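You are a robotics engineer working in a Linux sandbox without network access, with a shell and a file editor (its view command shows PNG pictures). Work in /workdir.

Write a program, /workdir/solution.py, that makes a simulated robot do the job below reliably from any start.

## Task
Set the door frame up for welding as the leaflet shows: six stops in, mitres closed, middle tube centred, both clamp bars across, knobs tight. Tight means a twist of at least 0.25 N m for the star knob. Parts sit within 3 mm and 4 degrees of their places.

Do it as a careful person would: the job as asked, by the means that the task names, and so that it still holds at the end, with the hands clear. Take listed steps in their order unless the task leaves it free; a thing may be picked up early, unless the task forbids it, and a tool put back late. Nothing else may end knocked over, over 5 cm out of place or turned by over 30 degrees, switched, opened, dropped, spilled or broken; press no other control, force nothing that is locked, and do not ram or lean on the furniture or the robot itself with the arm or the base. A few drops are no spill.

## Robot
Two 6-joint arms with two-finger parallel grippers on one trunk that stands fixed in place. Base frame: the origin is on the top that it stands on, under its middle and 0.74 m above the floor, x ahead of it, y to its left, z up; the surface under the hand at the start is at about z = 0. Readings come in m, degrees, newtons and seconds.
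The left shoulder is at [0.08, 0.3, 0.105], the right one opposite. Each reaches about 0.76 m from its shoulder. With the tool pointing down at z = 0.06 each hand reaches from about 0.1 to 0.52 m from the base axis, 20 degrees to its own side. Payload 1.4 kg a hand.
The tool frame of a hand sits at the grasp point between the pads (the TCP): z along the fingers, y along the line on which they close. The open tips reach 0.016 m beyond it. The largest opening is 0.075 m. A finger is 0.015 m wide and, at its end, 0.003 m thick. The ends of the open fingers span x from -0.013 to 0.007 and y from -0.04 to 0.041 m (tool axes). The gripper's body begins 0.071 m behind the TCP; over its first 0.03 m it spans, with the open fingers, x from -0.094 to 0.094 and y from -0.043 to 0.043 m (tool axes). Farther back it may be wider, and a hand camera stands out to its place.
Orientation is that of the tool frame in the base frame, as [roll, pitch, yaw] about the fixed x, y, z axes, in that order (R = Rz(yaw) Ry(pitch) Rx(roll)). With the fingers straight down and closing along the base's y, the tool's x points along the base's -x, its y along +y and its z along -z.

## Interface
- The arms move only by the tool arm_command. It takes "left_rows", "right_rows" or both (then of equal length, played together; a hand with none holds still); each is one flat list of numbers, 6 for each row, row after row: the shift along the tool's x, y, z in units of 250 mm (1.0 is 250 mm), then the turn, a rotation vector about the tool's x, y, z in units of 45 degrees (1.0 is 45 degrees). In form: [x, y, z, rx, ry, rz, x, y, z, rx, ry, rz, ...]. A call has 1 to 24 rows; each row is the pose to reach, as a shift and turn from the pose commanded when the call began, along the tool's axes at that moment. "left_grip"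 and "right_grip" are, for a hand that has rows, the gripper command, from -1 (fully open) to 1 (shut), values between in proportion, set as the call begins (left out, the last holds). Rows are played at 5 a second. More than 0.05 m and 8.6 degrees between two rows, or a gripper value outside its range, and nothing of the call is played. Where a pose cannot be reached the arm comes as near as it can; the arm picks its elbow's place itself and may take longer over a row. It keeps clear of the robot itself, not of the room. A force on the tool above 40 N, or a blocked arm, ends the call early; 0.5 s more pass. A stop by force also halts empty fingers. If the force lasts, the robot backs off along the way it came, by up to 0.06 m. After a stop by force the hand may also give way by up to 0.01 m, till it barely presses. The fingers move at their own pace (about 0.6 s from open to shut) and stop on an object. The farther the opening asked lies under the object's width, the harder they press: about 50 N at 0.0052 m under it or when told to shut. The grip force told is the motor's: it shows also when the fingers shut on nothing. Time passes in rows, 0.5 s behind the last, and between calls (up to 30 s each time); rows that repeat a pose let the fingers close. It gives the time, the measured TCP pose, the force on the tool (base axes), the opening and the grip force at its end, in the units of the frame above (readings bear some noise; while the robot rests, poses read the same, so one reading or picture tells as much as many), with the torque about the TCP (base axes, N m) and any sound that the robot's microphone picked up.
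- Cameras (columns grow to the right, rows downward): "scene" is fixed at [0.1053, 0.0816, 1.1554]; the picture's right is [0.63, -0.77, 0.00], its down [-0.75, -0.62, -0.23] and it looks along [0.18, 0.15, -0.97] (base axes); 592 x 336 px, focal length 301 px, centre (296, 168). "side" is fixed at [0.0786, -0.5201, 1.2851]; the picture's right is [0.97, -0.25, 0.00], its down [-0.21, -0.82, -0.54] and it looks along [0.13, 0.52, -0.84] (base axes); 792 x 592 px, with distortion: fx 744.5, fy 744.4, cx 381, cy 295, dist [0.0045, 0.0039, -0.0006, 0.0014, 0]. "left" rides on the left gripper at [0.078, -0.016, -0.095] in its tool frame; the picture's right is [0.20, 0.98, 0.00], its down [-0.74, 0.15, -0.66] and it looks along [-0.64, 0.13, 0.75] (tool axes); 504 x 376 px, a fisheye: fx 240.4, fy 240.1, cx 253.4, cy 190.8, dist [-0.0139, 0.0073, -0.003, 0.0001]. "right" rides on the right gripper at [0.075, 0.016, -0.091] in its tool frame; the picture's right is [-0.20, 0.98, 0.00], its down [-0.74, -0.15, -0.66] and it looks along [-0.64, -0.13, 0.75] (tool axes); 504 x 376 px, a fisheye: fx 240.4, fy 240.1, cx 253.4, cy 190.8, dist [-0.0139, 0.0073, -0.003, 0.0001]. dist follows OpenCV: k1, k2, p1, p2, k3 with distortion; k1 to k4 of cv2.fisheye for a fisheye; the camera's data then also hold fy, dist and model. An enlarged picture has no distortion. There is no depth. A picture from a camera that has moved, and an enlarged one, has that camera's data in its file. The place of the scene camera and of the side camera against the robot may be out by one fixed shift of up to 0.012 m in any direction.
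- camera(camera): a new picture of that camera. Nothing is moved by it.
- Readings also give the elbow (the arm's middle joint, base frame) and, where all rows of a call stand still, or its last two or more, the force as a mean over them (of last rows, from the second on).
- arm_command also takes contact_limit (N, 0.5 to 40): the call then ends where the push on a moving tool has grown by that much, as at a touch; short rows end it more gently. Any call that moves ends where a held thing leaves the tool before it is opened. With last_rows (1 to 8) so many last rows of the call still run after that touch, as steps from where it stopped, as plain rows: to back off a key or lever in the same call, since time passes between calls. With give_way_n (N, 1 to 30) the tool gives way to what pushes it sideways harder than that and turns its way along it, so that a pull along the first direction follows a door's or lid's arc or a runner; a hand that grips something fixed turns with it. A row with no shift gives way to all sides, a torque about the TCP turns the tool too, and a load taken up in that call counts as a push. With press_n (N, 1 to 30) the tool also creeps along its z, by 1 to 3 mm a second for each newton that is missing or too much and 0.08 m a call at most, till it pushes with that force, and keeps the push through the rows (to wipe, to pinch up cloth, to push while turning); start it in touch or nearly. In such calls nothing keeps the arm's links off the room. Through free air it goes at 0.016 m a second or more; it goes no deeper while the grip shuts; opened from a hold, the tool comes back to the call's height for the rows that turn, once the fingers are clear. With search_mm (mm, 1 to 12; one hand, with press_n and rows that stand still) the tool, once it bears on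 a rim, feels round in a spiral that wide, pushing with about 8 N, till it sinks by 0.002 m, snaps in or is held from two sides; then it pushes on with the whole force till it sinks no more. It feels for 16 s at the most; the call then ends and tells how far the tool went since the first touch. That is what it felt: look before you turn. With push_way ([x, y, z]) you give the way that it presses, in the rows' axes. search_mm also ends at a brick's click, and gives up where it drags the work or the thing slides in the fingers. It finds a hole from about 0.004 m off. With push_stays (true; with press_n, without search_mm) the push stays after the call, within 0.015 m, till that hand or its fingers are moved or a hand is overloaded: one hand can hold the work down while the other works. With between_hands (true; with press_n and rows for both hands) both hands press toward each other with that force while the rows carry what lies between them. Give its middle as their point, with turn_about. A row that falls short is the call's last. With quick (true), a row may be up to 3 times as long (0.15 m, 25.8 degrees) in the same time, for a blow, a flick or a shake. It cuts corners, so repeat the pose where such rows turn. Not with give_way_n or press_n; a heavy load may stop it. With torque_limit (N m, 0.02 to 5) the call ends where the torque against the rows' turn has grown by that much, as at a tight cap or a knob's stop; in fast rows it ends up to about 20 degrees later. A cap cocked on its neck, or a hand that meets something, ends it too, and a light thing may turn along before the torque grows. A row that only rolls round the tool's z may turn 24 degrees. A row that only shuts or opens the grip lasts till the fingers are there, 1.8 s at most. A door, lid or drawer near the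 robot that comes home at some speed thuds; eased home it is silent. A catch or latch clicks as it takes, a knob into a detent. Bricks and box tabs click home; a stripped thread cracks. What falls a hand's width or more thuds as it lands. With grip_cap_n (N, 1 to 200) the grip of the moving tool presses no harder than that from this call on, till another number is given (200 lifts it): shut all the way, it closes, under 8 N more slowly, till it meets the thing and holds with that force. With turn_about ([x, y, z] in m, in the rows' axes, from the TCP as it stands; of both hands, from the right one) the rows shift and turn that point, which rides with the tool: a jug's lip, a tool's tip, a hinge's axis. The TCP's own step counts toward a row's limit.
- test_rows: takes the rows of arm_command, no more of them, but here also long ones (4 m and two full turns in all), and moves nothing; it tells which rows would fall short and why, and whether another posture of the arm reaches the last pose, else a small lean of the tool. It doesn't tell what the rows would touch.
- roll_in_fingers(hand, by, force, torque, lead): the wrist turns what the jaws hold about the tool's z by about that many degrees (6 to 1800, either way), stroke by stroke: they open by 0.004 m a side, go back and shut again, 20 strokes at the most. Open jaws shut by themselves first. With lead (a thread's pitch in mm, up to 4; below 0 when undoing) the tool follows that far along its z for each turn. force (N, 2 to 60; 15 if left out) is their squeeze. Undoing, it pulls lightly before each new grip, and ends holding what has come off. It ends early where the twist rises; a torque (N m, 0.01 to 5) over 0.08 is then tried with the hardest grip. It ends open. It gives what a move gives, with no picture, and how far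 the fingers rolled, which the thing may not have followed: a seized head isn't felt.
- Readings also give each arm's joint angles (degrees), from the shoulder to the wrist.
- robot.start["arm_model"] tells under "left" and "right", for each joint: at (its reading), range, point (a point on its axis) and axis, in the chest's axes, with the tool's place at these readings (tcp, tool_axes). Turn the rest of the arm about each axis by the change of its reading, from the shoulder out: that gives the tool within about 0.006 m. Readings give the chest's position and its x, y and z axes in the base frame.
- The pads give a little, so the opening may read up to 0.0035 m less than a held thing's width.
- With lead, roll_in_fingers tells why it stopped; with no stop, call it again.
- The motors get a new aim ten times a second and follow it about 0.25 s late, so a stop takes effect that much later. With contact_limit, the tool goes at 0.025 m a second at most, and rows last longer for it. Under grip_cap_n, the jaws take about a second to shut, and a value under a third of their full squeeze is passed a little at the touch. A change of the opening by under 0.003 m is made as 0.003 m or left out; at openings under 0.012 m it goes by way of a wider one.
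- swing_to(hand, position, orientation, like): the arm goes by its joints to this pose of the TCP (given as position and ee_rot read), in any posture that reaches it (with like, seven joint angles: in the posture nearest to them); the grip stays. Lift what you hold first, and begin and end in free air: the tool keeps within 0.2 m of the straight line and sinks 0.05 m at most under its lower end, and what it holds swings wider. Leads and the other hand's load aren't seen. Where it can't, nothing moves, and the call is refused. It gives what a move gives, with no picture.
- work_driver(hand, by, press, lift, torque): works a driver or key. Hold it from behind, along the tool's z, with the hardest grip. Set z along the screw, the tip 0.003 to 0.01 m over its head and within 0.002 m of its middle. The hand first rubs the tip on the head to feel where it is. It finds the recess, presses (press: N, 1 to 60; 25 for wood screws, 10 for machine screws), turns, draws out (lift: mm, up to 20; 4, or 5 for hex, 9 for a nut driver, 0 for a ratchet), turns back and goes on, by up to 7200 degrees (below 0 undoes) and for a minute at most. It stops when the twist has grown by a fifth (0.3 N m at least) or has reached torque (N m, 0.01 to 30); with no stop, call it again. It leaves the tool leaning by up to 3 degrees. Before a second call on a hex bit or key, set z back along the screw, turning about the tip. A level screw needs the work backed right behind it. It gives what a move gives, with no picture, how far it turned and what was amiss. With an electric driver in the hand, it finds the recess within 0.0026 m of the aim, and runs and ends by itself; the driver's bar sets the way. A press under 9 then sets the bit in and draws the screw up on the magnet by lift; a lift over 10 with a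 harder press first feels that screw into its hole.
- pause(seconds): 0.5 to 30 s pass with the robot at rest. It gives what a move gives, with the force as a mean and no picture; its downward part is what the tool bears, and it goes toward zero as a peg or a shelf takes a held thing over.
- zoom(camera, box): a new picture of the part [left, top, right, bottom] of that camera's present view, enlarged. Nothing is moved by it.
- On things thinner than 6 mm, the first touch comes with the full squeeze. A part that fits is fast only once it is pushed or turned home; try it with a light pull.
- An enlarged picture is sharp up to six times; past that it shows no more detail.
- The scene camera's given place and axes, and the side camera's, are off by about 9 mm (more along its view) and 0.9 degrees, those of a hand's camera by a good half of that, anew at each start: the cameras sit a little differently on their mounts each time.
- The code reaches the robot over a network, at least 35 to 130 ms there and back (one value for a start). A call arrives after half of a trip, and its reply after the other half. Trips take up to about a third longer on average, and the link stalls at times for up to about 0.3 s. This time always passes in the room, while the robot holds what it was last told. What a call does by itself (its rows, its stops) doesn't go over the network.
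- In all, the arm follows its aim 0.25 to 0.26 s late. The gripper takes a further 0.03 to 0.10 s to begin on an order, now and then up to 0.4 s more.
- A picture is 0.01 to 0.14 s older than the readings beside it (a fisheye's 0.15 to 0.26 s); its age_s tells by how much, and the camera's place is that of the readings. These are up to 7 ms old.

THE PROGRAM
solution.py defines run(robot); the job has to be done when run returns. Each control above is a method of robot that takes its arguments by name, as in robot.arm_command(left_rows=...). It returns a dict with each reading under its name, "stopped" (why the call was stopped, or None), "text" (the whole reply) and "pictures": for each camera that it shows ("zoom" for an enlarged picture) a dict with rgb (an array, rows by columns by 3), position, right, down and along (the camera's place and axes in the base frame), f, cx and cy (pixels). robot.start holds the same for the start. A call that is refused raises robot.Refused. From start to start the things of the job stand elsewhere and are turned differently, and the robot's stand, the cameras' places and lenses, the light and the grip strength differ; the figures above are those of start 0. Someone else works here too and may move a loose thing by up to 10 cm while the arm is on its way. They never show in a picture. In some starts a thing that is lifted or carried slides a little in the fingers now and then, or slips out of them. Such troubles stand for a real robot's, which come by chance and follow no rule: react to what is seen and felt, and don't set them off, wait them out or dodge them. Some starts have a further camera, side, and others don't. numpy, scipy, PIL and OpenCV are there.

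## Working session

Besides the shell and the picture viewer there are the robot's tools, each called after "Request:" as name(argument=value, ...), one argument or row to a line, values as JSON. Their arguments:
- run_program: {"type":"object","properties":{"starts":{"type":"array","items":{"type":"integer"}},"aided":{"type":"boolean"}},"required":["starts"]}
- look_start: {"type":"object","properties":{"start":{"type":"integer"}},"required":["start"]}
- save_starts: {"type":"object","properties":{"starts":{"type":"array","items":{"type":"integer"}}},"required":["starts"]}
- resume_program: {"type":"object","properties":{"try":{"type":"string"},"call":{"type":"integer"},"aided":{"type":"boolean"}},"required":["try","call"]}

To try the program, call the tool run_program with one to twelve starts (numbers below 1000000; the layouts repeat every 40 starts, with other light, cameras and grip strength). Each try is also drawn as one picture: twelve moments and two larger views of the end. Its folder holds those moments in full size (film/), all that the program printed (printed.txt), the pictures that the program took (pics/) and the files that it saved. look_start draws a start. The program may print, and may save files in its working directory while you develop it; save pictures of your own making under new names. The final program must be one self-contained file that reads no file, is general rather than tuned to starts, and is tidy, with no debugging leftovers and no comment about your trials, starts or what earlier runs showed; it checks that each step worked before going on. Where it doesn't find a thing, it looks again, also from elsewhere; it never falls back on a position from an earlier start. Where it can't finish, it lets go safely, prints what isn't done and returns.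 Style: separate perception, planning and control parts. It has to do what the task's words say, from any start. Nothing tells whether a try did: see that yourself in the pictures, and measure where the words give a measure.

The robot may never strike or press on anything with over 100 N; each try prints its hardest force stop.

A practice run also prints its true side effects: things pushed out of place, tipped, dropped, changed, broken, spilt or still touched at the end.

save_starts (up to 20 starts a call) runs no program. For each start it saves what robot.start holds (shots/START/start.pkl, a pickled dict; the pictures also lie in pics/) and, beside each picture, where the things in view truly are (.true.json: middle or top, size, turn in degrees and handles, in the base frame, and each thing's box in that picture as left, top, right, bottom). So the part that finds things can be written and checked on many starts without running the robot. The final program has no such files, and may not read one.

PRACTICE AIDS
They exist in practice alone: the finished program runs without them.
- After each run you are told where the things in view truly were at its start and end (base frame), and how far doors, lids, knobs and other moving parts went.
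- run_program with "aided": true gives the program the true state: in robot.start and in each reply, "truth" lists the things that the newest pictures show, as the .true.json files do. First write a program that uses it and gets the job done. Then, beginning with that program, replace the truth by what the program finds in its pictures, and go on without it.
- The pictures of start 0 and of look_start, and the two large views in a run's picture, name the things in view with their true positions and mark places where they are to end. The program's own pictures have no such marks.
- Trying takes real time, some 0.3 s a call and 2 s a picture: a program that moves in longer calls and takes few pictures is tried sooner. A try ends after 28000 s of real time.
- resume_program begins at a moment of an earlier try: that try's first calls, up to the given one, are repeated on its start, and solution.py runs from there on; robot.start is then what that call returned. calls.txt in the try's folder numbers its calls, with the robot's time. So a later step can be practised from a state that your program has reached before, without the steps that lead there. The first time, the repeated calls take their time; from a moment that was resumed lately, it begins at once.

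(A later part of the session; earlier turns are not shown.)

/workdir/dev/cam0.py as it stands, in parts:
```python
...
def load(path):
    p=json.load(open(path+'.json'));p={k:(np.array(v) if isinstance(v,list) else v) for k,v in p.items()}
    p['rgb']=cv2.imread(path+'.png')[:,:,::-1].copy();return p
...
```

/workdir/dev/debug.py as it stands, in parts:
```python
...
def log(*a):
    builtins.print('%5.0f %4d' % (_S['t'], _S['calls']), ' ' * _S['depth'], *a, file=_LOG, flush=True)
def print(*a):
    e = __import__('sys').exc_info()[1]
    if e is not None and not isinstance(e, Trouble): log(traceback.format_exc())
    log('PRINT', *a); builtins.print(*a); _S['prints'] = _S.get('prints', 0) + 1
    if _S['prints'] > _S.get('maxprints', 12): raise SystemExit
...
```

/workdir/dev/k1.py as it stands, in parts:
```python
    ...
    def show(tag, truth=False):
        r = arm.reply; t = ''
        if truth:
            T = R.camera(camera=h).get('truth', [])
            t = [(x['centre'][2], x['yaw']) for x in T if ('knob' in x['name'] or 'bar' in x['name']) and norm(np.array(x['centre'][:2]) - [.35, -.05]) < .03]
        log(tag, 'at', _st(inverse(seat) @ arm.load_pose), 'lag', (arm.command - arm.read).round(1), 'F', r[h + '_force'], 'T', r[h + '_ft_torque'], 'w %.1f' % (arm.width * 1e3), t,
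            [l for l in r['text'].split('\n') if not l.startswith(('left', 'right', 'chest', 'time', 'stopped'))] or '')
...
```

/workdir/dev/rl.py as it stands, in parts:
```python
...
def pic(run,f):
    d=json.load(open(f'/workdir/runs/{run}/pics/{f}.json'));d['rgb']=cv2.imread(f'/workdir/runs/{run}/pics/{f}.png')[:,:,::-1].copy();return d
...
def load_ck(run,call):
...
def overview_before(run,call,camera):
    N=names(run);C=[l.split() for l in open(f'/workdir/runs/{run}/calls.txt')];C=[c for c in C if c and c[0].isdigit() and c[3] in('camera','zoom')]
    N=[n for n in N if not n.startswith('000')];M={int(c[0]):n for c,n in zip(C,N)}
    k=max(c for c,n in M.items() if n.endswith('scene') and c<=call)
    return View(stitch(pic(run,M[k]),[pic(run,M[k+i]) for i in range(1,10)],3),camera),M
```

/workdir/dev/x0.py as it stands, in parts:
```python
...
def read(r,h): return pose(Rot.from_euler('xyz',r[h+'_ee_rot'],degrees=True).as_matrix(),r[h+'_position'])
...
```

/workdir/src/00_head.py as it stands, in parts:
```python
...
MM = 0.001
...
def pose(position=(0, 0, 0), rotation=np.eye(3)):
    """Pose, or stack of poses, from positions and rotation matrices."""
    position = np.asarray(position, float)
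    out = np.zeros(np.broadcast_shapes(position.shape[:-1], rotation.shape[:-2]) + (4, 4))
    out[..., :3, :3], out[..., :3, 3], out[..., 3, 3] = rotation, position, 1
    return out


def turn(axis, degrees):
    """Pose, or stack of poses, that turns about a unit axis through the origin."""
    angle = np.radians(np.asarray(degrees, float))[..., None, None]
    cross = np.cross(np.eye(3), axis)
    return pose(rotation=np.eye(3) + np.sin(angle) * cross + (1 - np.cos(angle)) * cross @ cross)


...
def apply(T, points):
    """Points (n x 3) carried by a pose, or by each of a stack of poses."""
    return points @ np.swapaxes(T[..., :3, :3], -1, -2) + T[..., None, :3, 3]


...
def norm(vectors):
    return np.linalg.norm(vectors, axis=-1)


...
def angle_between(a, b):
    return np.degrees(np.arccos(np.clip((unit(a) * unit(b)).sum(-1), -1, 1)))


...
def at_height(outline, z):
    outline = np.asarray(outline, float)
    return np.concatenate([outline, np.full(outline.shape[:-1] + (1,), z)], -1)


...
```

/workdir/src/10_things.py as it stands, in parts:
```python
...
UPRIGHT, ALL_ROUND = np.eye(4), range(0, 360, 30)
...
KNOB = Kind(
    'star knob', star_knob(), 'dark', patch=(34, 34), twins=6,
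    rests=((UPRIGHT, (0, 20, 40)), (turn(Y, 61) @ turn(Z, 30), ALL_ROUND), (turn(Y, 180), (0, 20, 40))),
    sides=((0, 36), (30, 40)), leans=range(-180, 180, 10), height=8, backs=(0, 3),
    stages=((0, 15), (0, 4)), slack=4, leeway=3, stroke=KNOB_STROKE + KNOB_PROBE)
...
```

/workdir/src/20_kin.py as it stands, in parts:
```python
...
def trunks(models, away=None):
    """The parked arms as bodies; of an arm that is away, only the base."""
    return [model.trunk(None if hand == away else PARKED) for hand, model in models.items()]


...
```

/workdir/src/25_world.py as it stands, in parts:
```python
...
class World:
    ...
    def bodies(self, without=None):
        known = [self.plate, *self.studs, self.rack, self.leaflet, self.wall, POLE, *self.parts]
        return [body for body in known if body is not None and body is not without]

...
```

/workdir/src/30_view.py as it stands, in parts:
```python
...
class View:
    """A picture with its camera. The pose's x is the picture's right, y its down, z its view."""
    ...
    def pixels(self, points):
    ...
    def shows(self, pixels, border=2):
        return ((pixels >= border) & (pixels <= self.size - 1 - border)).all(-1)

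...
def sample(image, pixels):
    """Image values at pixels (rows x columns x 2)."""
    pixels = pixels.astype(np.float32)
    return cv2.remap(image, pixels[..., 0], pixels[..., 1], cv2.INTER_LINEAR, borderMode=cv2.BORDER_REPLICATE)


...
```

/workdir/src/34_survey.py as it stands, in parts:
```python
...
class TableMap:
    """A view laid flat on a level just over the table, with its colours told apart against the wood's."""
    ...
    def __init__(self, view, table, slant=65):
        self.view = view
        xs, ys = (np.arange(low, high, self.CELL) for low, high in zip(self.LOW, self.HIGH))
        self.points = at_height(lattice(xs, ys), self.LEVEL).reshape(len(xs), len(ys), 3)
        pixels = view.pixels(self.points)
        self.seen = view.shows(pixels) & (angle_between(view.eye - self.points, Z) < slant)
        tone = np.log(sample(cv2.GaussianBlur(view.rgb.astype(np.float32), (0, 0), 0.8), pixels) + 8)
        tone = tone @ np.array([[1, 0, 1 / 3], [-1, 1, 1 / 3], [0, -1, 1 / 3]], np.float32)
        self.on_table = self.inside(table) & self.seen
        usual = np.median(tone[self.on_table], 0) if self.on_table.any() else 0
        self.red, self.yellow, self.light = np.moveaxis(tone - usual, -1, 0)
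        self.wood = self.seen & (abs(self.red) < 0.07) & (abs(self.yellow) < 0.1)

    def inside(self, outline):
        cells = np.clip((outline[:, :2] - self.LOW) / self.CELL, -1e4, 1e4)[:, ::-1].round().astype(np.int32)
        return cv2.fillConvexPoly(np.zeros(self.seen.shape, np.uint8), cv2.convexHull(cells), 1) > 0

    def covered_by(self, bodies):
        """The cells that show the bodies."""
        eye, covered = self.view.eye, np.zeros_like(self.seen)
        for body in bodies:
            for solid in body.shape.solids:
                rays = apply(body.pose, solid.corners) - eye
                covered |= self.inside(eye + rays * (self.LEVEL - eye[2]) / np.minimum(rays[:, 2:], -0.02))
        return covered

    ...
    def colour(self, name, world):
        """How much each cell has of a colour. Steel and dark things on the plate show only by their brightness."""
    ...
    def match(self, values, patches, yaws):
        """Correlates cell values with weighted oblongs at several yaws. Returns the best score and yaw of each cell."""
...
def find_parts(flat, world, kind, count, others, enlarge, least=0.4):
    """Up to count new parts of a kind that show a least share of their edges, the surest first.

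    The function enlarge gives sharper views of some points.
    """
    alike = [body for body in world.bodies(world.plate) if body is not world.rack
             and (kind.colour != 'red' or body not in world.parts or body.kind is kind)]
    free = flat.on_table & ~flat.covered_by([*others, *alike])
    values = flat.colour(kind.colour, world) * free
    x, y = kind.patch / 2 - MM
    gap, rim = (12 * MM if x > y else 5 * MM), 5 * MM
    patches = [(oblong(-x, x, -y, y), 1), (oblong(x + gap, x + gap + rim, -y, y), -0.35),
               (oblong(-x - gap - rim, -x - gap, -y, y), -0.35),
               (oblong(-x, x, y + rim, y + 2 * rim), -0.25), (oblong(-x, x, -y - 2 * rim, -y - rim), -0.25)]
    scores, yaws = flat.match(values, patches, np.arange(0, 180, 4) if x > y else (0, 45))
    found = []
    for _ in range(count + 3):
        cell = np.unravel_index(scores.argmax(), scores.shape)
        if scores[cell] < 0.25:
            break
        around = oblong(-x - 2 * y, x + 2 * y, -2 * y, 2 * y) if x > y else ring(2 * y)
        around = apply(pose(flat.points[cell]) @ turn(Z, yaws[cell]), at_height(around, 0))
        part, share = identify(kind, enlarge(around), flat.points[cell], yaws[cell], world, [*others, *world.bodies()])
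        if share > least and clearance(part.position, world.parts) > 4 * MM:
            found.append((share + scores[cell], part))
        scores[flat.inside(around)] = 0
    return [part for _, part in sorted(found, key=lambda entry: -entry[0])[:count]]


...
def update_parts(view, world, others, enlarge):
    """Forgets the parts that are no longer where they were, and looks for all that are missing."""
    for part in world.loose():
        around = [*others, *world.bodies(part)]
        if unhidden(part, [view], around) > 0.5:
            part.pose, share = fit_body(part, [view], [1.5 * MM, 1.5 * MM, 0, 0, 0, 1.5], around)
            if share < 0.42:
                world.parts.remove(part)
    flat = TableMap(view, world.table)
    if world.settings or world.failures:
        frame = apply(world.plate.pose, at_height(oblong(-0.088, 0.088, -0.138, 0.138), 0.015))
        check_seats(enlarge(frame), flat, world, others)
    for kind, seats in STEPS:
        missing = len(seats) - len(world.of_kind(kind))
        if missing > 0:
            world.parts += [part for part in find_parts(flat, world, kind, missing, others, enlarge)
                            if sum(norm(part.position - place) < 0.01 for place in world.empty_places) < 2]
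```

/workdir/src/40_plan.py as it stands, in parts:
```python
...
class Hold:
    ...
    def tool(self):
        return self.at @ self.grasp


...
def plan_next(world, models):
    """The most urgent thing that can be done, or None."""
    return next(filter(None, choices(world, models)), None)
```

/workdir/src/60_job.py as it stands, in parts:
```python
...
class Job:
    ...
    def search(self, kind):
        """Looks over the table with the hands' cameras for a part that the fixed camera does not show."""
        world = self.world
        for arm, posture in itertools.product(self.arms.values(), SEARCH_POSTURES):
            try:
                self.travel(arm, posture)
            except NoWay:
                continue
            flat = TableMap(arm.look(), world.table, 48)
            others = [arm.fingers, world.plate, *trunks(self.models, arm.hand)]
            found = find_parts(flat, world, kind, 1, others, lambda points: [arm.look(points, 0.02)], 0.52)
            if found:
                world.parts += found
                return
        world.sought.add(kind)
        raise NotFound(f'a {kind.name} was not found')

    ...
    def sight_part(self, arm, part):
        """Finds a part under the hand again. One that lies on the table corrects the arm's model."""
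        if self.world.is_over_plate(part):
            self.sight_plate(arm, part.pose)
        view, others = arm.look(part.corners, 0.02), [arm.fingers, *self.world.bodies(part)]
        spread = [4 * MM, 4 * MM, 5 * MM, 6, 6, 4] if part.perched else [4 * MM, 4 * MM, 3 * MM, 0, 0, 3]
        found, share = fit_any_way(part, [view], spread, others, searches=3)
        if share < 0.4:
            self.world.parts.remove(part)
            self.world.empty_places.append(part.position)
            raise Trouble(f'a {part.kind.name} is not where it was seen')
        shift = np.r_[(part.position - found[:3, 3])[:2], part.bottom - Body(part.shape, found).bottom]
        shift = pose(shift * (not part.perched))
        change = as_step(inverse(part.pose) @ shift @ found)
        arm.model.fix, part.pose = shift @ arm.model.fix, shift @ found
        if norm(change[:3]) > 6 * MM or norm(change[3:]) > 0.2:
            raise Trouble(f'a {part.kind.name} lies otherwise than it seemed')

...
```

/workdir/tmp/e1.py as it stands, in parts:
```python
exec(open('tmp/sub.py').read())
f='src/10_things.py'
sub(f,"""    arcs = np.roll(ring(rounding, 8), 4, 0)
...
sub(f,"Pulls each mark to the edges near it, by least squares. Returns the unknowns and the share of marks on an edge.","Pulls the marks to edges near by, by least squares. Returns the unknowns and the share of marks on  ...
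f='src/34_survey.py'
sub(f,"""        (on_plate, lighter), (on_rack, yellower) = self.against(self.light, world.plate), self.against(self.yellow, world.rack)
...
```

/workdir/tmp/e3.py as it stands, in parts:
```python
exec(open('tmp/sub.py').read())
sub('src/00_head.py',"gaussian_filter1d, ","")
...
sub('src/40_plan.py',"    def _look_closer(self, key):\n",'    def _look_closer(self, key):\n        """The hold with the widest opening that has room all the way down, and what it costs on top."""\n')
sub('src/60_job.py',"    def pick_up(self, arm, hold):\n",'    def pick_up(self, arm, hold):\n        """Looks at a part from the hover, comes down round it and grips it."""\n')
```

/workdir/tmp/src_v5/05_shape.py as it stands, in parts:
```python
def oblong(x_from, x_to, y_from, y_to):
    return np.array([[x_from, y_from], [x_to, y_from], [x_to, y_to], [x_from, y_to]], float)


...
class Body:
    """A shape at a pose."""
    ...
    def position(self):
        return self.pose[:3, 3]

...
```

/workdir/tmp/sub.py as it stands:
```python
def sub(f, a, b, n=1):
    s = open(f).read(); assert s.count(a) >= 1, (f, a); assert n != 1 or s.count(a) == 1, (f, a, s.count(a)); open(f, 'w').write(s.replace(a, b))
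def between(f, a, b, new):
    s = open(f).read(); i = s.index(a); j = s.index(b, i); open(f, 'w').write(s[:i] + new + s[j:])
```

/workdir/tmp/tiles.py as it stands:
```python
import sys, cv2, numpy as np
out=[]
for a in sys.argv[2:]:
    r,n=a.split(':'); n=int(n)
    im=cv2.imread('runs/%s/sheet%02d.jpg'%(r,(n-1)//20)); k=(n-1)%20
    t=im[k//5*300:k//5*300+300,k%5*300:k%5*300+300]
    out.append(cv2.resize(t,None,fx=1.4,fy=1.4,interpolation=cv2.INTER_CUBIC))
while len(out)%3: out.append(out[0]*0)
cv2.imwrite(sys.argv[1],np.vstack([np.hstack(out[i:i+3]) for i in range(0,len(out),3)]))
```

View /workdir/tmp/t.png

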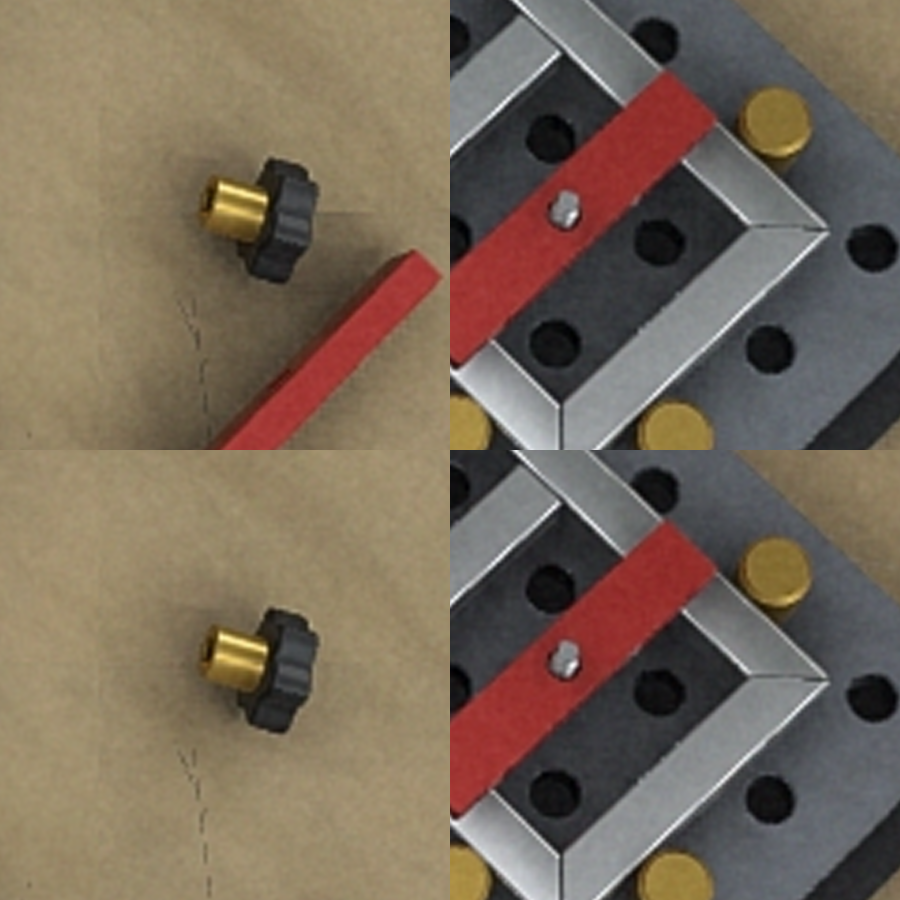

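```bash
cd /workdir && cat > dev/zst.py <<'E'
import re,glob,sys,numpy as np
np.set_printoptions(linewidth=200,suppress=True,precision=2)
R=[]
for f in [f for p in sys.argv[1:] for f in glob.glob(f'/workdir/runs/{p}_*/log.txt')]:
    L=open(f).read().split('\n')
    for i,l in enumerate(L):
        m=re.search(r' move (\w+) (.*?) None at \[(.*?)\] lean (\d+)',l)
        if not m: continue
        p=np.array(m[3].split(),float); fits=[];load=None;grip=False
        if p[2]>22: continue
        for k in L[i+1:i+40]:
            if 'PRINT' in k or ' survey' in k: break
            if 'set_opening -> 0.0' in k: grip=True
            n=re.search(r'fit#\d+ (.*) share (\S+) moved \[(.*)\]',k)
            if n and n[1]!='plate':
                v=np.r_[float(n[2]),np.array(n[3].split(),float)]
                if grip: load=v;break
                fits.append(v)
        if fits and load is not None and load[0]>.5 and max(v[0] for v in fits)<fits[0][0]+.08: R.append((m[2],int(m[4]),p,fits[0],load,f.split('/')[-2]))
for kind in sorted({r[0] for r in R}):
    A=np.array([[r[3][3],r[4][3]] for r in R if r[0]==kind]);z,l=A.T
    true=z+l
    print('%-12s n=%3d fit z mean %.1f sd %.1f | load z mean %.1f sd %.1f | sum mean %.1f sd %.1f | slope of load on fit %.2f'%(kind,len(A),z.mean(),z.std(),l.mean(),l.std(),true.mean(),true.std(),np.polyfit(z,l,1)[0]), 'fit pct',np.percentile(z,[0,2,98,100]),'sum pct',np.percentile(true,[0,2,98,100]))
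for r in sorted(R,key=lambda r:-abs(r[3][3]))[:22]: print(r[5],r[0],r[1],r[2],r[3][:4],r[4][:4])
E
python3 dev/zst.py 030 034 036 039
```

```text
clamp bar    n=103 fit z mean -1.2 sd 3.1 | load z mean 0.5 sd 1.2 | sum mean -0.7 sd 3.0 | slope of load on fit -0.12 fit pct [-9.5  -7.3   5.79  6.6 ] sum pct [-8.6  -6.79  6.28  6.7 ]
long tube    n=106 fit z mean -0.5 sd 3.6 | load z mean -0.8 sd 2.3 | sum mean -1.2 sd 3.1 | slope of load on fit -0.35 fit pct [-8.8  -7.45  5.63  6.8 ] sum pct [-9.7  -6.92  5.38  7.1 ]
middle tube  n= 43 fit z mean 2.2 sd 3.2 | load z mean -0.8 sd 2.1 | sum mean 1.4 sd 2.7 | slope of load on fit -0.36 fit pct [-5.7  -4.27  8.67 10.6 ] sum pct [-3.2  -2.78  7.55  9.4 ]
short tube   n=112 fit z mean 1.8 sd 2.8 | load z mean -0.6 sd 1.6 | sum mean 1.1 sd 2.3 | slope of load on fit -0.33 fit pct [-4.1  -3.4   8.49  9.1 ] sum pct [-4.2  -2.58  5.36  6.5 ]
star knob    n= 72 fit z mean -1.2 sd 2.6 | load z mean 1.0 sd 1.5 | sum mean -0.2 sd 2.9 | slope of load on fit -0.05 fit pct [-5.4  -5.16  4.26  6.2 ] sum pct [-8.1  -5.06  6.86  8.  ]
stop         n=318 fit z mean 2.6 sd 2.4 | load z mean -0.3 sd 1.0 | sum mean 2.3 sd 2.7 | slope of load on fit 0.07 fit pct [-5.6  -2.1   8.27  9.8 ] sum pct [-8.9  -3.49  8.97  9.9 ]
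030_start28 middle tube 10 [249. 179.  10.] [ 0.61  0.5   4.4  10.6 ] [ 0.68  1.7  -0.4  -1.2 ]
036_start37 stop 10 [ 95. -68.  20.] [ 0.51 -3.2  -4.6   9.8 ] [ 0.6  0.6 -1.4 -0.7]
034_start19 clamp bar 10 [ 530. -145.    6.] [ 0.69  3.   -4.7  -9.5 ] [ 0.85 -2.1   0.    5.5 ]
036_start4 stop 0 [113. -73.  20.] [ 0.51  0.2  -4.5   9.5 ] [ 0.66  0.2  -0.8   0.4 ]
036_start4 stop 0 [166. -80.  20.] [ 0.58 -0.2  -4.3   9.2 ] [ 0.65 -0.   -0.8  -0.1 ]
036_start34 short tube 10 [ 81. 126.  10.] [ 0.6 -0.1  6.7  9.1] [ 0.67 -0.2   0.6  -2.6 ]
030_start4 stop 0 [114. -73.  20.] [ 0.59 -0.   -4.3   8.8 ] [ 0.64  0.4  -0.8   0.2 ]
030_start28 long tube 30 [498. 113.  10.] [ 0.71 -3.3   2.5  -8.8 ] [ 0.55 -0.5  -1.3   1.8 ]
034_start25 short tube 10 [194. 109.  10.] [0.63 0.6  3.7  8.8 ] [ 0.73 -0.5   0.4  -4.2 ]
034_start22 stop 5 [ 197. -169.   21.] [ 0.51 -0.4  -1.7   8.8 ] [ 0.63  0.5   1.8  -1.1 ]
036_start25 short tube 10 [194. 109.  10.] [0.62 0.2  3.8  8.6 ] [ 0.72 -0.4   0.3  -3.6 ]
030_start4 stop 0 [166. -80.  20.] [ 0.6  0.2 -3.7  8.5] [ 0.59  2.8  -0.6   0.2 ]
030_start11 stop 5 [ 78. -63.  20.] [ 0.48 -2.5  -5.    8.3 ] [ 0.59 -1.2  -1.6  -0.8 ]
034_start20 middle tube 10 [160. 150.  10.] [ 0.54 -0.5   2.    8.3 ] [ 0.66  0.3   0.3  -4.9 ]
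036_start4 stop 40 [ 497. -122.   20.] [ 0.76  1.6  -1.8   8.2 ] [ 0.7  0.1 -0.6  1. ]
039_start114 short tube 10 [ 82. 126.  10.] [0.63 1.1  6.4  8.1 ] [ 0.76  0.4   0.7  -1.9 ]
034_start30 long tube 10 [475. 553.  10.] [ 0.85 -1.6  -2.3  -8.  ] [ 0.76 -1.2   0.2  -1.7 ]
036_start32 stop 0 [ 111. -151.   21.] [ 0.57 -1.7  -2.8   8.  ] [ 0.67  2.1  -0.2  -0.3 ]
036_start36 middle tube 10 [201. 143.  10.] [ 0.66 -1.5   4.3   7.9 ] [ 0.55 -0.   -0.5  -1.6 ]
036_start38 clamp bar 10 [ 499. -228.    6.] [ 0.81 -6.1  -7.9  -7.8 ] [ 0.92  3.2   0.4  -0.8 ]
039_start77 stop 5 [ 201. -146.   20.] [ 0.5 -2.4 -3.7  7.7] [ 0.64 -1.3   2.4  -0.3 ]
030_start1 stop 45 [162. -79.  12.] [ 0.48  0.7  -5.6   7.6 ] [ 0.56  0.4  -2.9   1.3 ]
```

```bash
cd /workdir && python3 tmp/tiles.py tmp/t.png 039_start41:46 039_start47:105 039_start47:109; grep -n "calibrate\|camera_error" runs/039_start41/log.txt runs/039_start47/log.txt; grep -n -A3 "move left long tube None at \[39" runs/039_start41/log.txt | cut -c1-200; grep -A3 "move left.*None at" runs/039_start41/log.txt | grep -E "move|fit#" | cut -c1-110
```

```text
runs/039_start41/log.txt:3:   34   22   camera_error -> [13.2   9.46  0.  ]
runs/039_start41/log.txt:4:   74   43   calibrate left 10 0.78 [ 1.06  0.06 -0.23 -1.47  2.73 -2.24] [-7.85  3.46 -3.37]
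runs/039_start41/log.txt:6:  127   69   calibrate right 10 0.43 [-0.13  0.38  0.26 -0.81  1.74  1.72] [-9.41  8.3   1.86]
runs/039_start47/log.txt:3:   31   20   camera_error -> [ 20.72 -14.46  -0.  ]
runs/039_start47/log.txt:4:   74   42   calibrate left 10 0.47 [-0.74 -0.22  0.18  2.73 -1.18  1.24] [16.85 -4.2  -3.22]
runs/039_start47/log.txt:6:  125   68   calibrate right 10 0.53 [ 0.53  0.49  0.26 -0.16  1.19 -4.14] [ 6.9  -3.   -0.68]
238:  817  609  move left long tube None at [394. 383.  10.] lean 0 gap 16 q [-11.  20. 105.  57.  87. -96.] ==> left long tube row 1 at [296.  56.  34.] lean 0 gap 16 q [ 47.  21.  97.  63.  87. -41.
239-  822  610   set_opening -> 36.0 w 35.9
240-  831  614   fit#46 long tube share 0.89 moved [ -0.9  -8.8 -11.8   0.    0.   -0.5]
241-  834  615   move_to -> err [ 1.5  0.9  0.7  0.1 -0.6  0.2] F [0.8, 0.3, 2.1]
--
313: 1007  764  move left long tube None at [394. 383.  10.] lean 10 gap 16 q [-12.  19. 104.  57.  97.  82.] ==> left long tube row 4 at [401.  55.  34.] lean 10 gap 16 q [ 33.  33.  78.  65.  79. -5
314- 1012  765   set_opening -> 36.0 w 36.5
315- 1019  768   fit#70 long tube share 0.73 moved [-1.3  2.6  0.2  0.   0.  -0.1]
316- 1019  768   fit#71 long tube share 0.61 moved [-1.5 -0.8 -0.9  0.   0.  -0.1]
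  138  113  move left stop None at [181. 124.  21.] lean 0 gap 16 q [ 42.  -8. 133.  57.  87.  90.] ==> left s
  181  118   fit#1 stop share 0.59 moved [-0.7 -2.4  1.7  0.   0.  -0.3]
  182  119   move_to -> err [-0.1  1.2  0.   0.1  0.   0.4] F [1.1, 0.6, 2.2]
  462  338  move left stop None at [161. -78.  12.] lean 45 gap 16 q [ 68.   5. 133.   0.  72. -13.] ==> left 
  478  343   fit#20 stop share 0.51 moved [ 0.5 -3.4  5.8  0.   0.  -0.1]
  480  344   move_to -> err [-0.6 -0.7  1.3  0.1  0.1 -0.2] F [-0.1, -0.4, 2.0]
  720  532  move left stop None at [200.  81.  12.] lean 35 gap 16 q [ 77.  34.  99.  76. 110. -35.] ==> left 
  737  540   fit#36 stop share 0.71 moved [ 2.4 -4.4  3.2  0.   0.   0.4]
  739  541   move_to -> err [-1.3 -1.6 -0.3 -0.3 -0.1 -0.4] F [-0.5, 0.2, 0.7]
  817  609  move left long tube None at [394. 383.  10.] lean 0 gap 16 q [-11.  20. 105.  57.  87. -96.] ==> l
  831  614   fit#46 long tube share 0.89 moved [ -0.9  -8.8 -11.8   0.    0.   -0.5]
  834  615   move_to -> err [ 1.5  0.9  0.7  0.1 -0.6  0.2] F [0.8, 0.3, 2.1]
  848  634  move left long tube None at [468. 419.  10.] lean 0 gap 16 q [-19.  41.  72.  68.  87.  58.] ==> l
  860  638   fit#47 long tube share 0.70 moved [-2.   3.3  1.5  0.   0.   0.6]
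  860  638   fit#48 long tube share 0.60 moved [-3.7  1.5 -3.4  0.   0.   0.3]
  951  717  move left long tube None at [297.  56.  34.] lean 0 gap 16 q [ 46.  22.  97.  63.  87. -41.] ==> l
  966  722    fit#65 plate share 0.82 moved [ 1.2 -0.2 -0.1 -0.3  0.1  0. ]
 1007  764  move left long tube None at [394. 383.  10.] lean 10 gap 16 q [-12.  19. 104.  57.  97.  82.] ==> 
 1019  768   fit#70 long tube share 0.73 moved [-1.3  2.6  0.2  0.   0.  -0.1]
 1019  768   fit#71 long tube share 0.61 moved [-1.5 -0.8 -0.9  0.   0.  -0.1]
 1088  829  move left short tube None at [331. 326.  10.] lean 10 gap 16 q [ -6.   6. 121.  54.  97.  87.] ==>
 1101  833   fit#86 short tube share 0.56 moved [-1.1  1.3 -0.5  0.   0.  -0.4]
 1101  833   fit#87 short tube share 0.43 moved [-1.1  2.5 -0.6  0.   0.  -0.5]
 1318 1033  move left middle tube None at [230. 485.  10.] lean 0 gap 16 q [-52.   9. 119.  54.  87.  34.] ==>
 1328 1037   fit#154 middle tube share 0.56 moved [-4.7  3.4  2.4  0.   0.   0.1]
 1330 1038   move_to -> err [ 1.4 -1.   0.5 -0.1  0.  -0.3] F [0.7, 0.3, 1.2]
 2052 1452  move left star knob None at [201.  80.  14.] lean 10 gap 16 q [ 53.   3. 122.  51.  95.  56.] ==> 
 2069 1457   fit#197 star knob share 0.56 moved [ 2.5 -3.  -1.3  0.   0.   0.1]
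 2071 1458   move_to -> err [-0.7 -0.9 -0.1  0.1  0.2 -0.2] F [-0.4, -1.0, 2.2]
```

View /workdir/tmp/t.png

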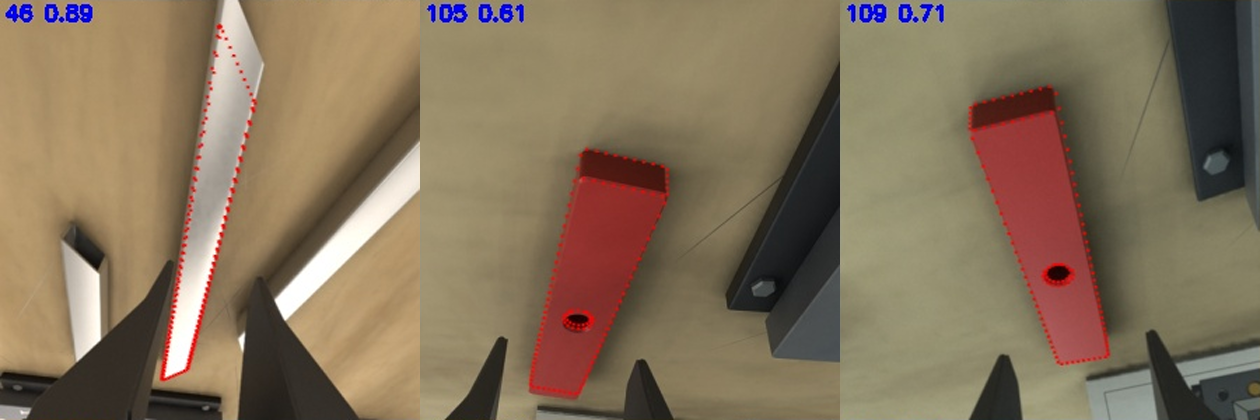

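```bash
cd /workdir && cat > tmp/e4.py <<'E'
exec(open('tmp/sub.py').read())
sub('src/10_things.py',"""    rests=((UPRIGHT, (0, 20, 40)), (turn(Y, 61) @ turn(Z, 30), ALL_ROUND), (turn(Y, 180), (0, 20, 40))),
""","""    rests=((UPRIGHT, (0, 20, 40)), *((turn(Y, tilt) @ turn(Z, 30), ALL_ROUND) for tilt in (61, 90)),
           (turn(Y, 180), (0, 20, 40))),
""")
sub('src/60_job.py',"""        shift = np.r_[(part.position - found[:3, 3])[:2], part.bottom - Body(part.shape, found).bottom]
""","""        if part.kind.colour == 'steel':     # rounded edges can make a tube look farther off than it is
            sight = found[:3, 3] - view.eye
            found = pose(sight / sight[2] * max(part.bottom - Body(part.shape, found).bottom - 5 * MM, 0)) @ found
        shift = np.r_[(part.position - found[:3, 3])[:2], part.bottom - Body(part.shape, found).bottom]
""")
E
python3 tmp/e4.py; cat > tmp/v47.py <<'E'
exec(open('/workdir/dev/rl.py').read())
run='039_start47'
for call,prev in ((953,894),(1687,1460)):
    w,ms,st=load_ck(run,call);v,M=overview_before(run,call,st['scene'])
    w.parts=[p for p in w.parts if not(p.kind is KNOB and not p.seat and p.position[0]>.3)]
    k=max(c for c,n in M.items() if n.endswith('scene') and c<=call)
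    Z_=[View(pic(run,M[c]),st['scene']) for c in range(k+10,call+1) if c in M]
    def enlarge(P): return [z for z in Z_ if z.shows(z.pixels(P)).all()][:1] or [v]
    _id=identify
    def identify(*a):
        r=_id(*a); print('  cand',a[2].round(3),r[0] and (r[0].position.round(3),round(float(angle_between(r[0].pose[:3,2],Z)))),round(r[1],2)); return r
    f=find_parts(TableMap(v,w.table),w,KNOB,1,trunks(ms),enlarge); identify=_id
    print([p.position for p in f])
    w.parts+=f
    if call>1000:
        for _ in range(4):
            m=plan_next(w,ms)
            if not m or isinstance(m,(Rake,Kind)): print(m);break
            a,b=m;print(a.hand,angle_between(a.tool[:3,2],-Z),angle_between(b.tool[:3,2],-Z),b.at[:3,3],angle_between(b.at[:3,2],Z),b.site.seat);a.site.part.pose=b.at
            if b.site.seat: break
E
python3 tmp/v47.py
```

```text
  cand [0.38 0.07 0.02] (array([0.39, 0.07, 0.05]), 17) 0.38
  cand [0.34 0.07 0.02] (array([0.33, 0.08, 0.04]), 59) 0.36
  cand [0.38 0.13 0.02] (array([0.38, 0.11, 0.05]), 18) 0.27
  cand [0.34 0.13 0.02] (array([0.33, 0.12, 0.06]), 65) 0.36
[]
  cand [0.38 0.07 0.02] (array([0.39, 0.07, 0.05]), 17) 0.37
  cand [0.38 0.17 0.02] (array([0.38, 0.17, 0.09]), 69) 0.34
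  cand [0.34 0.17 0.02] (array([0.33, 0.17, 0.05]), 18) 0.29
  cand [0.34 0.07 0.02] (array([0.33, 0.07, 0.05]), 66) 0.32
[]
<__main__.Kind object at 0x7feb24f667b0>
```

```bash
cd /workdir && cat > tmp/e5.py <<'E'
exec(open('tmp/sub.py').read())
f='src/34_survey.py'
sub(f,"Up to count new parts of a kind that show a least share of their edges, the surest first.","Looks for a count of new parts of a kind. Returns all that show a least share of their edges, the surest first.")
sub(f,"""    found = []
    for _ in range(count + 3):
        cell = np.unravel_index(scores.argmax(), scores.shape)
        if scores[cell] < 0.25:
            break
""","""    found, sure = [], 0
    for tried in range(count + 14):
        cell = np.unravel_index(scores.argmax(), scores.shape)
        if scores[cell] < 0.25 or (sure >= count and tried >= count + 3):
            break
""")
sub(f,"""            found.append((share + scores[cell], part))
""","""            found.append((2 * share + scores[cell], part))
            sure += share > 0.55
""")
sub(f,"key=lambda entry: -entry[0])[:count]]","key=lambda entry: -entry[0])]")
sub(f,"""                            if sum(norm(part.position - place) < 0.01 for place in world.empty_places) < 2]
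""","""                            if sum(norm(part.position - place) < 0.01 for place in world.empty_places) < 2][:missing]
""")
sub('src/60_job.py',"                world.parts += found\n","                world.parts.append(found[0])\n")
E
python3 tmp/e5.py; sed -i 's/    w.parts+=f$/    w.parts+=f[:1]/' tmp/v47.py; time python3 tmp/v47.py; grep -n "find_parts" dev/*.py | cut -c1-160
```

```text
  cand [0.38 0.07 0.02] (array([0.39, 0.07, 0.05]), 17) 0.38
  cand [0.34 0.07 0.02] (array([0.33, 0.08, 0.04]), 59) 0.36
  cand [0.38 0.13 0.02] (array([0.38, 0.11, 0.05]), 18) 0.27
  cand [0.34 0.13 0.02] (array([0.33, 0.12, 0.06]), 65) 0.36
  cand [0.38 0.23 0.02] (array([0.38, 0.23, 0.05]), 69) 0.37
  cand [0.03 0.78 0.02] (array([0.03, 0.78, 0.01]), 0) 0.39
  cand [0.33 0.23 0.02] (array([0.32, 0.23, 0.05]), 69) 0.33
  cand [0.43 0.79 0.02] (array([0.43, 0.78, 0.01]), 61) 0.39
  cand [0.53 0.79 0.02] (array([0.53, 0.79, 0.02]), 90) 0.4
  cand [0.34 0.79 0.02] None 0
  cand [ 0.3  -0.02  0.02] (array([ 0.29, -0.01,  0.03]), 90) 0.3
  cand [0.15 0.79 0.02] (array([0.15, 0.78, 0.01]), 61) 0.3
  cand [ 0.43 -0.02  0.02] (array([ 0.42, -0.01,  0.03]), 90) 0.31
  cand [0.38 0.79 0.02] None 0
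  cand [0.61 0.79 0.02] None 0
[array([0.53, 0.79, 0.02])]
  cand [0.38 0.07 0.02] (array([0.39, 0.07, 0.05]), 17) 0.37
  cand [0.38 0.17 0.02] (array([0.38, 0.17, 0.09]), 69) 0.34
  cand [0.34 0.17 0.02] (array([0.33, 0.17, 0.05]), 18) 0.29
  cand [0.34 0.07 0.02] (array([0.33, 0.07, 0.05]), 66) 0.32
  cand [0.38 0.13 0.02] (array([0.38, 0.11, 0.05]), 18) 0.26
  cand [0.34 0.23 0.02] (array([0.32, 0.22, 0.06]), 65) 0.4
  cand [0.34 0.13 0.02] (array([0.33, 0.12, 0.06]), 65) 0.34
  cand [0.03 0.78 0.02] (array([0.03, 0.78, 0.01]), 0) 0.41
  cand [0.43 0.79 0.02] (array([0.43, 0.78, 0.01]), 61) 0.39
  cand [0.53 0.79 0.02] (array([0.53, 0.79, 0.02]), 90) 0.39
  cand [0.34 0.79 0.02] None 0
  cand [0.15 0.79 0.02] (array([0.14, 0.78, 0.01]), 61) 0.31
  cand [ 0.41 -0.02  0.02] (array([ 0.4 , -0.01,  0.03]), 90) 0.31
  cand [0.66 0.79 0.02] None 0
  cand [ 0.36 -0.02  0.02] None 0
[array([0.03, 0.78, 0.01])]
left 0.00011459665254114654 0.00011459665254114654 [0.36 0.1  0.07] 0.00011459665254114654 the right stud
dev/tsurvey.py:12:    for kind,seats in STEPS: w.parts+=find_parts(flat,w,kind,len(seats),arms)
real	1m7.437s
user	2m8.910s
sys	0m0.725s
```

```bash
cd /workdir && cat > tmp/v47b.py <<'E'
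exec(open('/workdir/dev/rl.py').read())
run='039_start47';call=1687
w,ms,st=load_ck(run,call);v,M=overview_before(run,call,st['scene'])
flat=TableMap(v,w.table)
alike=[b for b in w.bodies(w.plate) if b is not w.rack]
free=flat.on_table&~flat.covered_by([*trunks(ms),*alike])
val=flat.colour('dark',w)*free
rgb=sample(v.rgb,v.pixels(flat.points))[:,:,::-1]
x=y=16*MM;gap=rim=5*MM
patches = [(oblong(-x, x, -y, y), 1), (oblong(x + gap, x + gap + rim, -y, y), -0.35),
               (oblong(-x - gap - rim, -x - gap, -y, y), -0.35),
               (oblong(-x, x, y + rim, y + 2 * rim), -0.25), (oblong(-x, x, -y - 2 * rim, -y - rim), -0.25)]
sc,_=flat.match(val,patches,(0,45))
c=((np.array([.465,-.198])-flat.LOW)/flat.CELL).astype(int)
print(sc[c[0]-10:c[0]+10,c[1]-10:c[1]+10].max())
for a in (val,flat.light,flat.yellow,flat.red): print(a[c[0]-8:c[0]+9:2,c[1]-8:c[1]+9:2])
g=lambda a:cv2.cvtColor((np.clip(a,0,1)*255).astype(np.uint8),cv2.COLOR_GRAY2BGR)
cv2.imwrite('tmp/t.png',np.vstack([rgb[::-1,::-1],g(val)[::-1,::-1]]))
E
python3 tmp/v47b.py
```

```text
0.35790572
[[0.   0.   0.   0.   0.   0.   0.   0.   0.  ]
 [0.   0.   0.   0.   0.   0.   0.   0.   0.  ]
 [1.   1.   0.31 0.   0.   0.   0.   0.   0.  ]
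 [1.   1.   0.   0.   0.   0.   0.   0.   0.  ]
 [1.   1.   0.05 0.   0.   0.   0.   0.   0.  ]
 [1.   1.   1.   0.   0.   0.   0.   0.   0.  ]
 [1.   1.   1.   0.3  0.   0.   0.   0.   0.  ]
 [0.26 1.   1.   1.   0.   0.   0.   0.   0.  ]
 [0.   0.91 1.   1.   1.   0.08 0.   0.   0.  ]]
[[-0.09 -0.13 -0.25 -0.42 -0.4  -0.38 -0.33 -0.28 -0.19]
 [-0.17 -0.78 -0.57 -0.69 -0.64 -0.57 -0.46 -0.44 -0.28]
 [-1.   -0.93 -1.21 -1.15 -0.63 -0.44 -0.34 -0.81 -0.32]
 [-0.92 -1.04 -1.36 -0.81 -0.54 -0.26  0.11 -0.71 -0.49]
 [-1.1  -1.09 -1.34 -0.73 -0.21  0.16 -0.06 -0.05 -0.63]
 [-1.04 -0.67 -0.81 -0.89 -0.13 -0.24  0.22  0.07 -0.37]
 [-0.63 -0.63 -0.43 -1.06 -0.18  0.13 -0.27 -0.25 -0.21]
 [-0.27 -0.43 -0.66 -0.58 -1.31 -1.02 -0.32 -0.24 -0.16]
 [-0.03 -0.49 -0.49 -0.48 -0.97 -1.05 -0.37 -0.15 -0.13]]
[[ 0.   -0.02 -0.02 -0.01 -0.01 -0.01 -0.03  0.   -0.01]
 [-0.05 -0.06 -0.06 -0.02 -0.01  0.06  0.19  0.09 -0.01]
 [-0.18 -0.25 -0.11  0.08  0.18  0.39  0.44  0.43  0.02]
 [-0.25 -0.22 -0.08  0.29  0.47  0.48  0.36  0.48  0.14]
 [-0.21 -0.22 -0.08  0.33  0.45  0.34  0.47  0.34  0.35]
 [-0.22 -0.26 -0.26  0.22  0.37  0.54  0.26  0.26  0.18]
 [-0.2  -0.25 -0.27 -0.11  0.26  0.27  0.29  0.05 -0.  ]
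 [-0.11 -0.26 -0.27 -0.25  0.21  0.3  -0.02 -0.01 -0.02]
 [-0.03 -0.16 -0.27 -0.28 -0.21 -0.09 -0.03 -0.01  0.  ]]
[[ 0.01  0.   -0.    0.01  0.01  0.01  0.02  0.01  0.03]
 [-0.   -0.01 -0.03 -0.02  0.01  0.05  0.09  0.06  0.03]
 [-0.06 -0.1  -0.04  0.02  0.08  0.12  0.11  0.18  0.03]
 [-0.12 -0.12 -0.06  0.11  0.13  0.1   0.05  0.14  0.07]
 [-0.09 -0.07 -0.03  0.09  0.09  0.05  0.07  0.04  0.12]
 [-0.12 -0.13 -0.11  0.06  0.07  0.07  0.01  0.01  0.06]
 [-0.12 -0.13 -0.11 -0.08  0.03  0.02  0.05  0.03 -0.  ]
 [-0.02 -0.12 -0.12 -0.14  0.02  0.09  0.    0.01  0.01]
 [-0.01 -0.08 -0.15 -0.14 -0.08 -0.01 -0.01  0.01  0.  ]]
```

View /workdir/tmp/t.png

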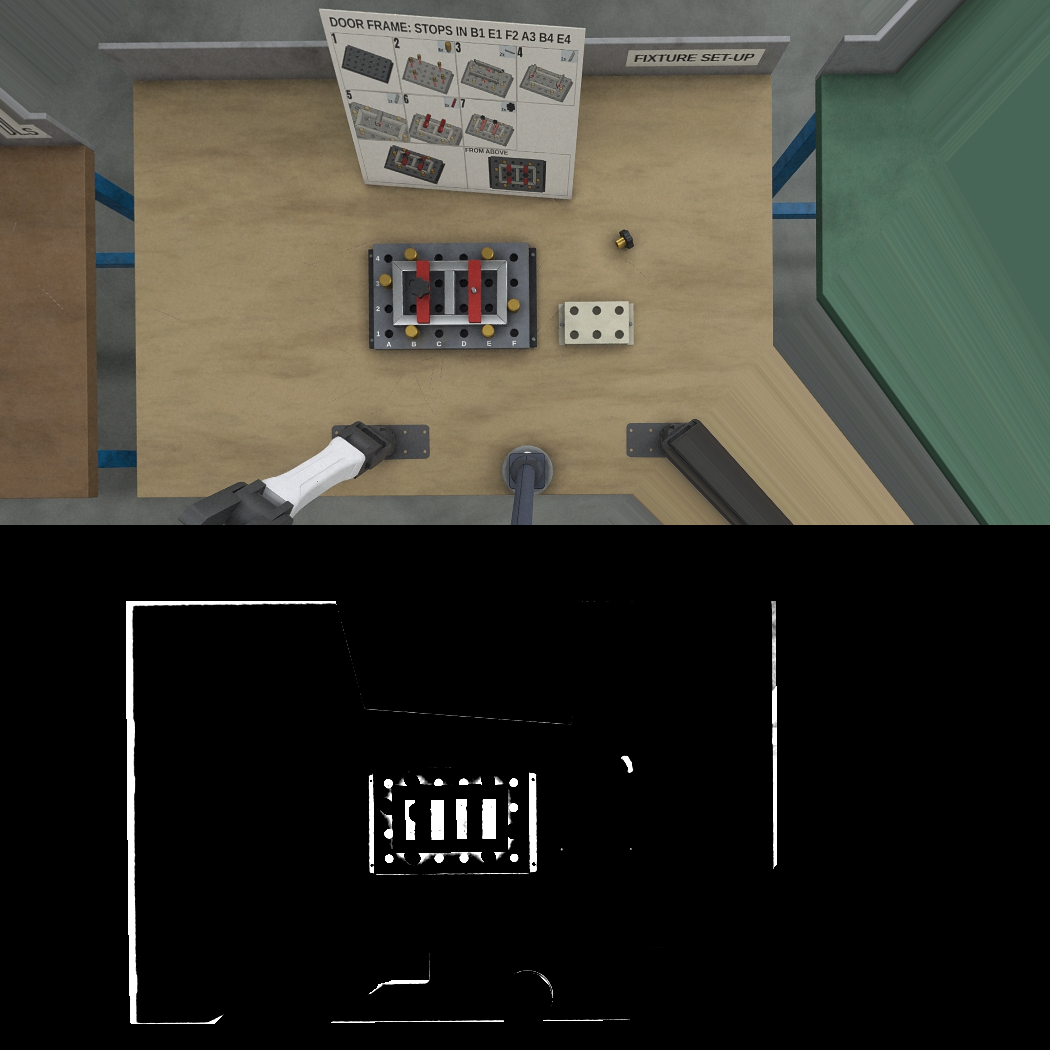

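```bash
cd /workdir && cat > tmp/e6.py <<'E'
exec(open('tmp/sub.py').read())
f='src/34_survey.py'
sub(f,"""        self.on_table = self.inside(table) & self.seen
""","""        self.on_table = self.inside(self.flattened(at_height(table, 0))) & self.seen
""")
sub(f,"""    def inside(self, outline):
""",'''    def flattened(self, points):
        """Where on the map's level some points show."""
        eye = self.view.eye
        return eye + (points - eye) * (self.LEVEL - eye[2]) / np.minimum(points[:, 2:] - eye[2], -0.02)

    def inside(self, outline):
''')
sub(f,"""        eye, covered = self.view.eye, np.zeros_like(self.seen)
        for body in bodies:
            for solid in body.shape.solids:
                rays = apply(body.pose, solid.corners) - eye
                covered |= self.inside(eye + rays * (self.LEVEL - eye[2]) / np.minimum(rays[:, 2:], -0.02))
""","""        covered = np.zeros_like(self.seen)
        for body in bodies:
            for solid in body.shape.solids:
                covered |= self.inside(self.flattened(apply(body.pose, solid.corners)))
""")
sub(f,"""    found, sure = [], 0
""","""    near_plate = grey_dilation(flat.covered_by([world.plate]), 15)
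    scores = (scores > 0.25) * (scores + 0.6 * ~near_plate)     # the plate's holes and shadows mislead, so it comes last
    found, sure = [], 0
""")
sub(f,"if scores[cell] < 0.25 or (sure","if not scores[cell] or (sure")
E
python3 tmp/e6.py; time python3 tmp/v47.py; cat dev/tsurvey.py; awk 'length>120 {print FILENAME":"FNR": "$0}' src/*.py
```

```text
  cand [ 0.47 -0.2   0.02] (array([ 0.47, -0.2 ,  0.02]), 90) 0.63
  cand [0.03 0.25 0.02] (array([0.04, 0.25, 0.02]), 90) 0.46
  cand [0.04 0.21 0.02] (array([0.04, 0.21, 0.02]), 90) 0.35
  cand [0.38 0.07 0.02] (array([0.39, 0.07, 0.05]), 17) 0.38
[array([ 0.47, -0.2 ,  0.02]), array([0.04, 0.25, 0.02])]
  cand [ 0.47 -0.2   0.02] (array([ 0.47, -0.2 ,  0.02]), 90) 0.7
  cand [0.03 0.25 0.02] (array([0.04, 0.25, 0.02]), 90) 0.46
  cand [0.04 0.21 0.02] (array([0.04, 0.21, 0.02]), 90) 0.38
  cand [0.38 0.07 0.02] (array([0.39, 0.07, 0.05]), 17) 0.37
[array([ 0.47, -0.2 ,  0.02]), array([0.04, 0.25, 0.02])]
right 10.000000000649905 19.00000000033281 [0.2  0.1  0.01] 61.000000000063515 None
left 41.000000000131806 20.000000000314866 [0.36 0.1  0.07] 0.00011459665254114654 the right stud
exec(open('/workdir/dev/lib.py').read())
import time
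NAMES={'round stop':STOP,'long frame tube':LONG_TUBE,'short frame tube':SHORT_TUBE,'middle tube':MIDDLE_TUBE,'clamp bar':BAR,'star knob':KNOB}
ims=[]
for f in sorted(glob.glob('/workdir/runs/01[23]_*/d.pkl')):
    D=pickle.load(open(f,'rb'));v=View(stitch(*D['scene'],3));t0=time.time()
    w=World(find_drilled(v,PLATE,HOLES,PLATE_TOP).pose)
    fix,s=align_on_plate([v],w,.01,.6,search=True)
    w.rack=find_drilled(v,RACK,RACK_HOLES,RACK_TOP,[w.plate])
    flat=TableMap(v,w.table);w.table=find_table(flat,w.plate);flat=TableMap(v,w.table);w.leaflet=find_leaflet(flat,w)
    arms=[ArmModel(h,None).trunk(np.array([-135,20,75,75,90,0.])) for h in HANDS];t1=time.time()
    for kind,seats in STEPS: w.parts+=find_parts(flat,w,kind,len(seats),arms)
    T=[t for t in D['truth2'] if t['name'] in NAMES];A=[];B=[]
    for t in T:
        c=[p for p in w.parts if p.kind is NAMES[t['name']] and norm(p.position[:2]-t['centre'][:2])<.04]
        if not c: print('missing',t);continue
        p=min(c,key=lambda p:norm(p.position[:2]-t['centre'][:2]));A.append(p.position);B.append(t['centre'])
        if abs(p.position[2]-t['centre'][2])>.003: print('wrong rest',t)
    A=np.array(A)[:,:2]@[1,1j];B=np.array(B)[:,:2]@[1,1j];r=((B-B.mean())*(A-A.mean()).conj()).sum();r/=abs(r);e=abs((A-A.mean())*r+B.mean()-B)*1e3
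    print(f[-13:-6],len(w.parts),'share %.2f'%s,'rack',w.rack and (inverse(w.plate.pose)@w.rack.pose)[:2,3]*1e3,'err',np.median(e).round(1),e.max().round(1),'t %.1f %.1f'%(t1-t0,time.time()-t1))
    im=overlay(v,[b for b in w.bodies() if b is not POLE],crop=False);cv2.polylines(im,[v.pixels(at_height(w.table,0)).astype(np.int32)],True,(255,0,0),2);ims.append(im)
grid(ims,2,'/workdir/tmp/a.png',.5)
src/34_survey.py:155:     scores = (scores > 0.25) * (scores + 0.6 * ~near_plate)     # the plate's holes and shadows mislead, so it comes last
real	0m23.971s
user	0m36.832s
sys	0m0.582s
```

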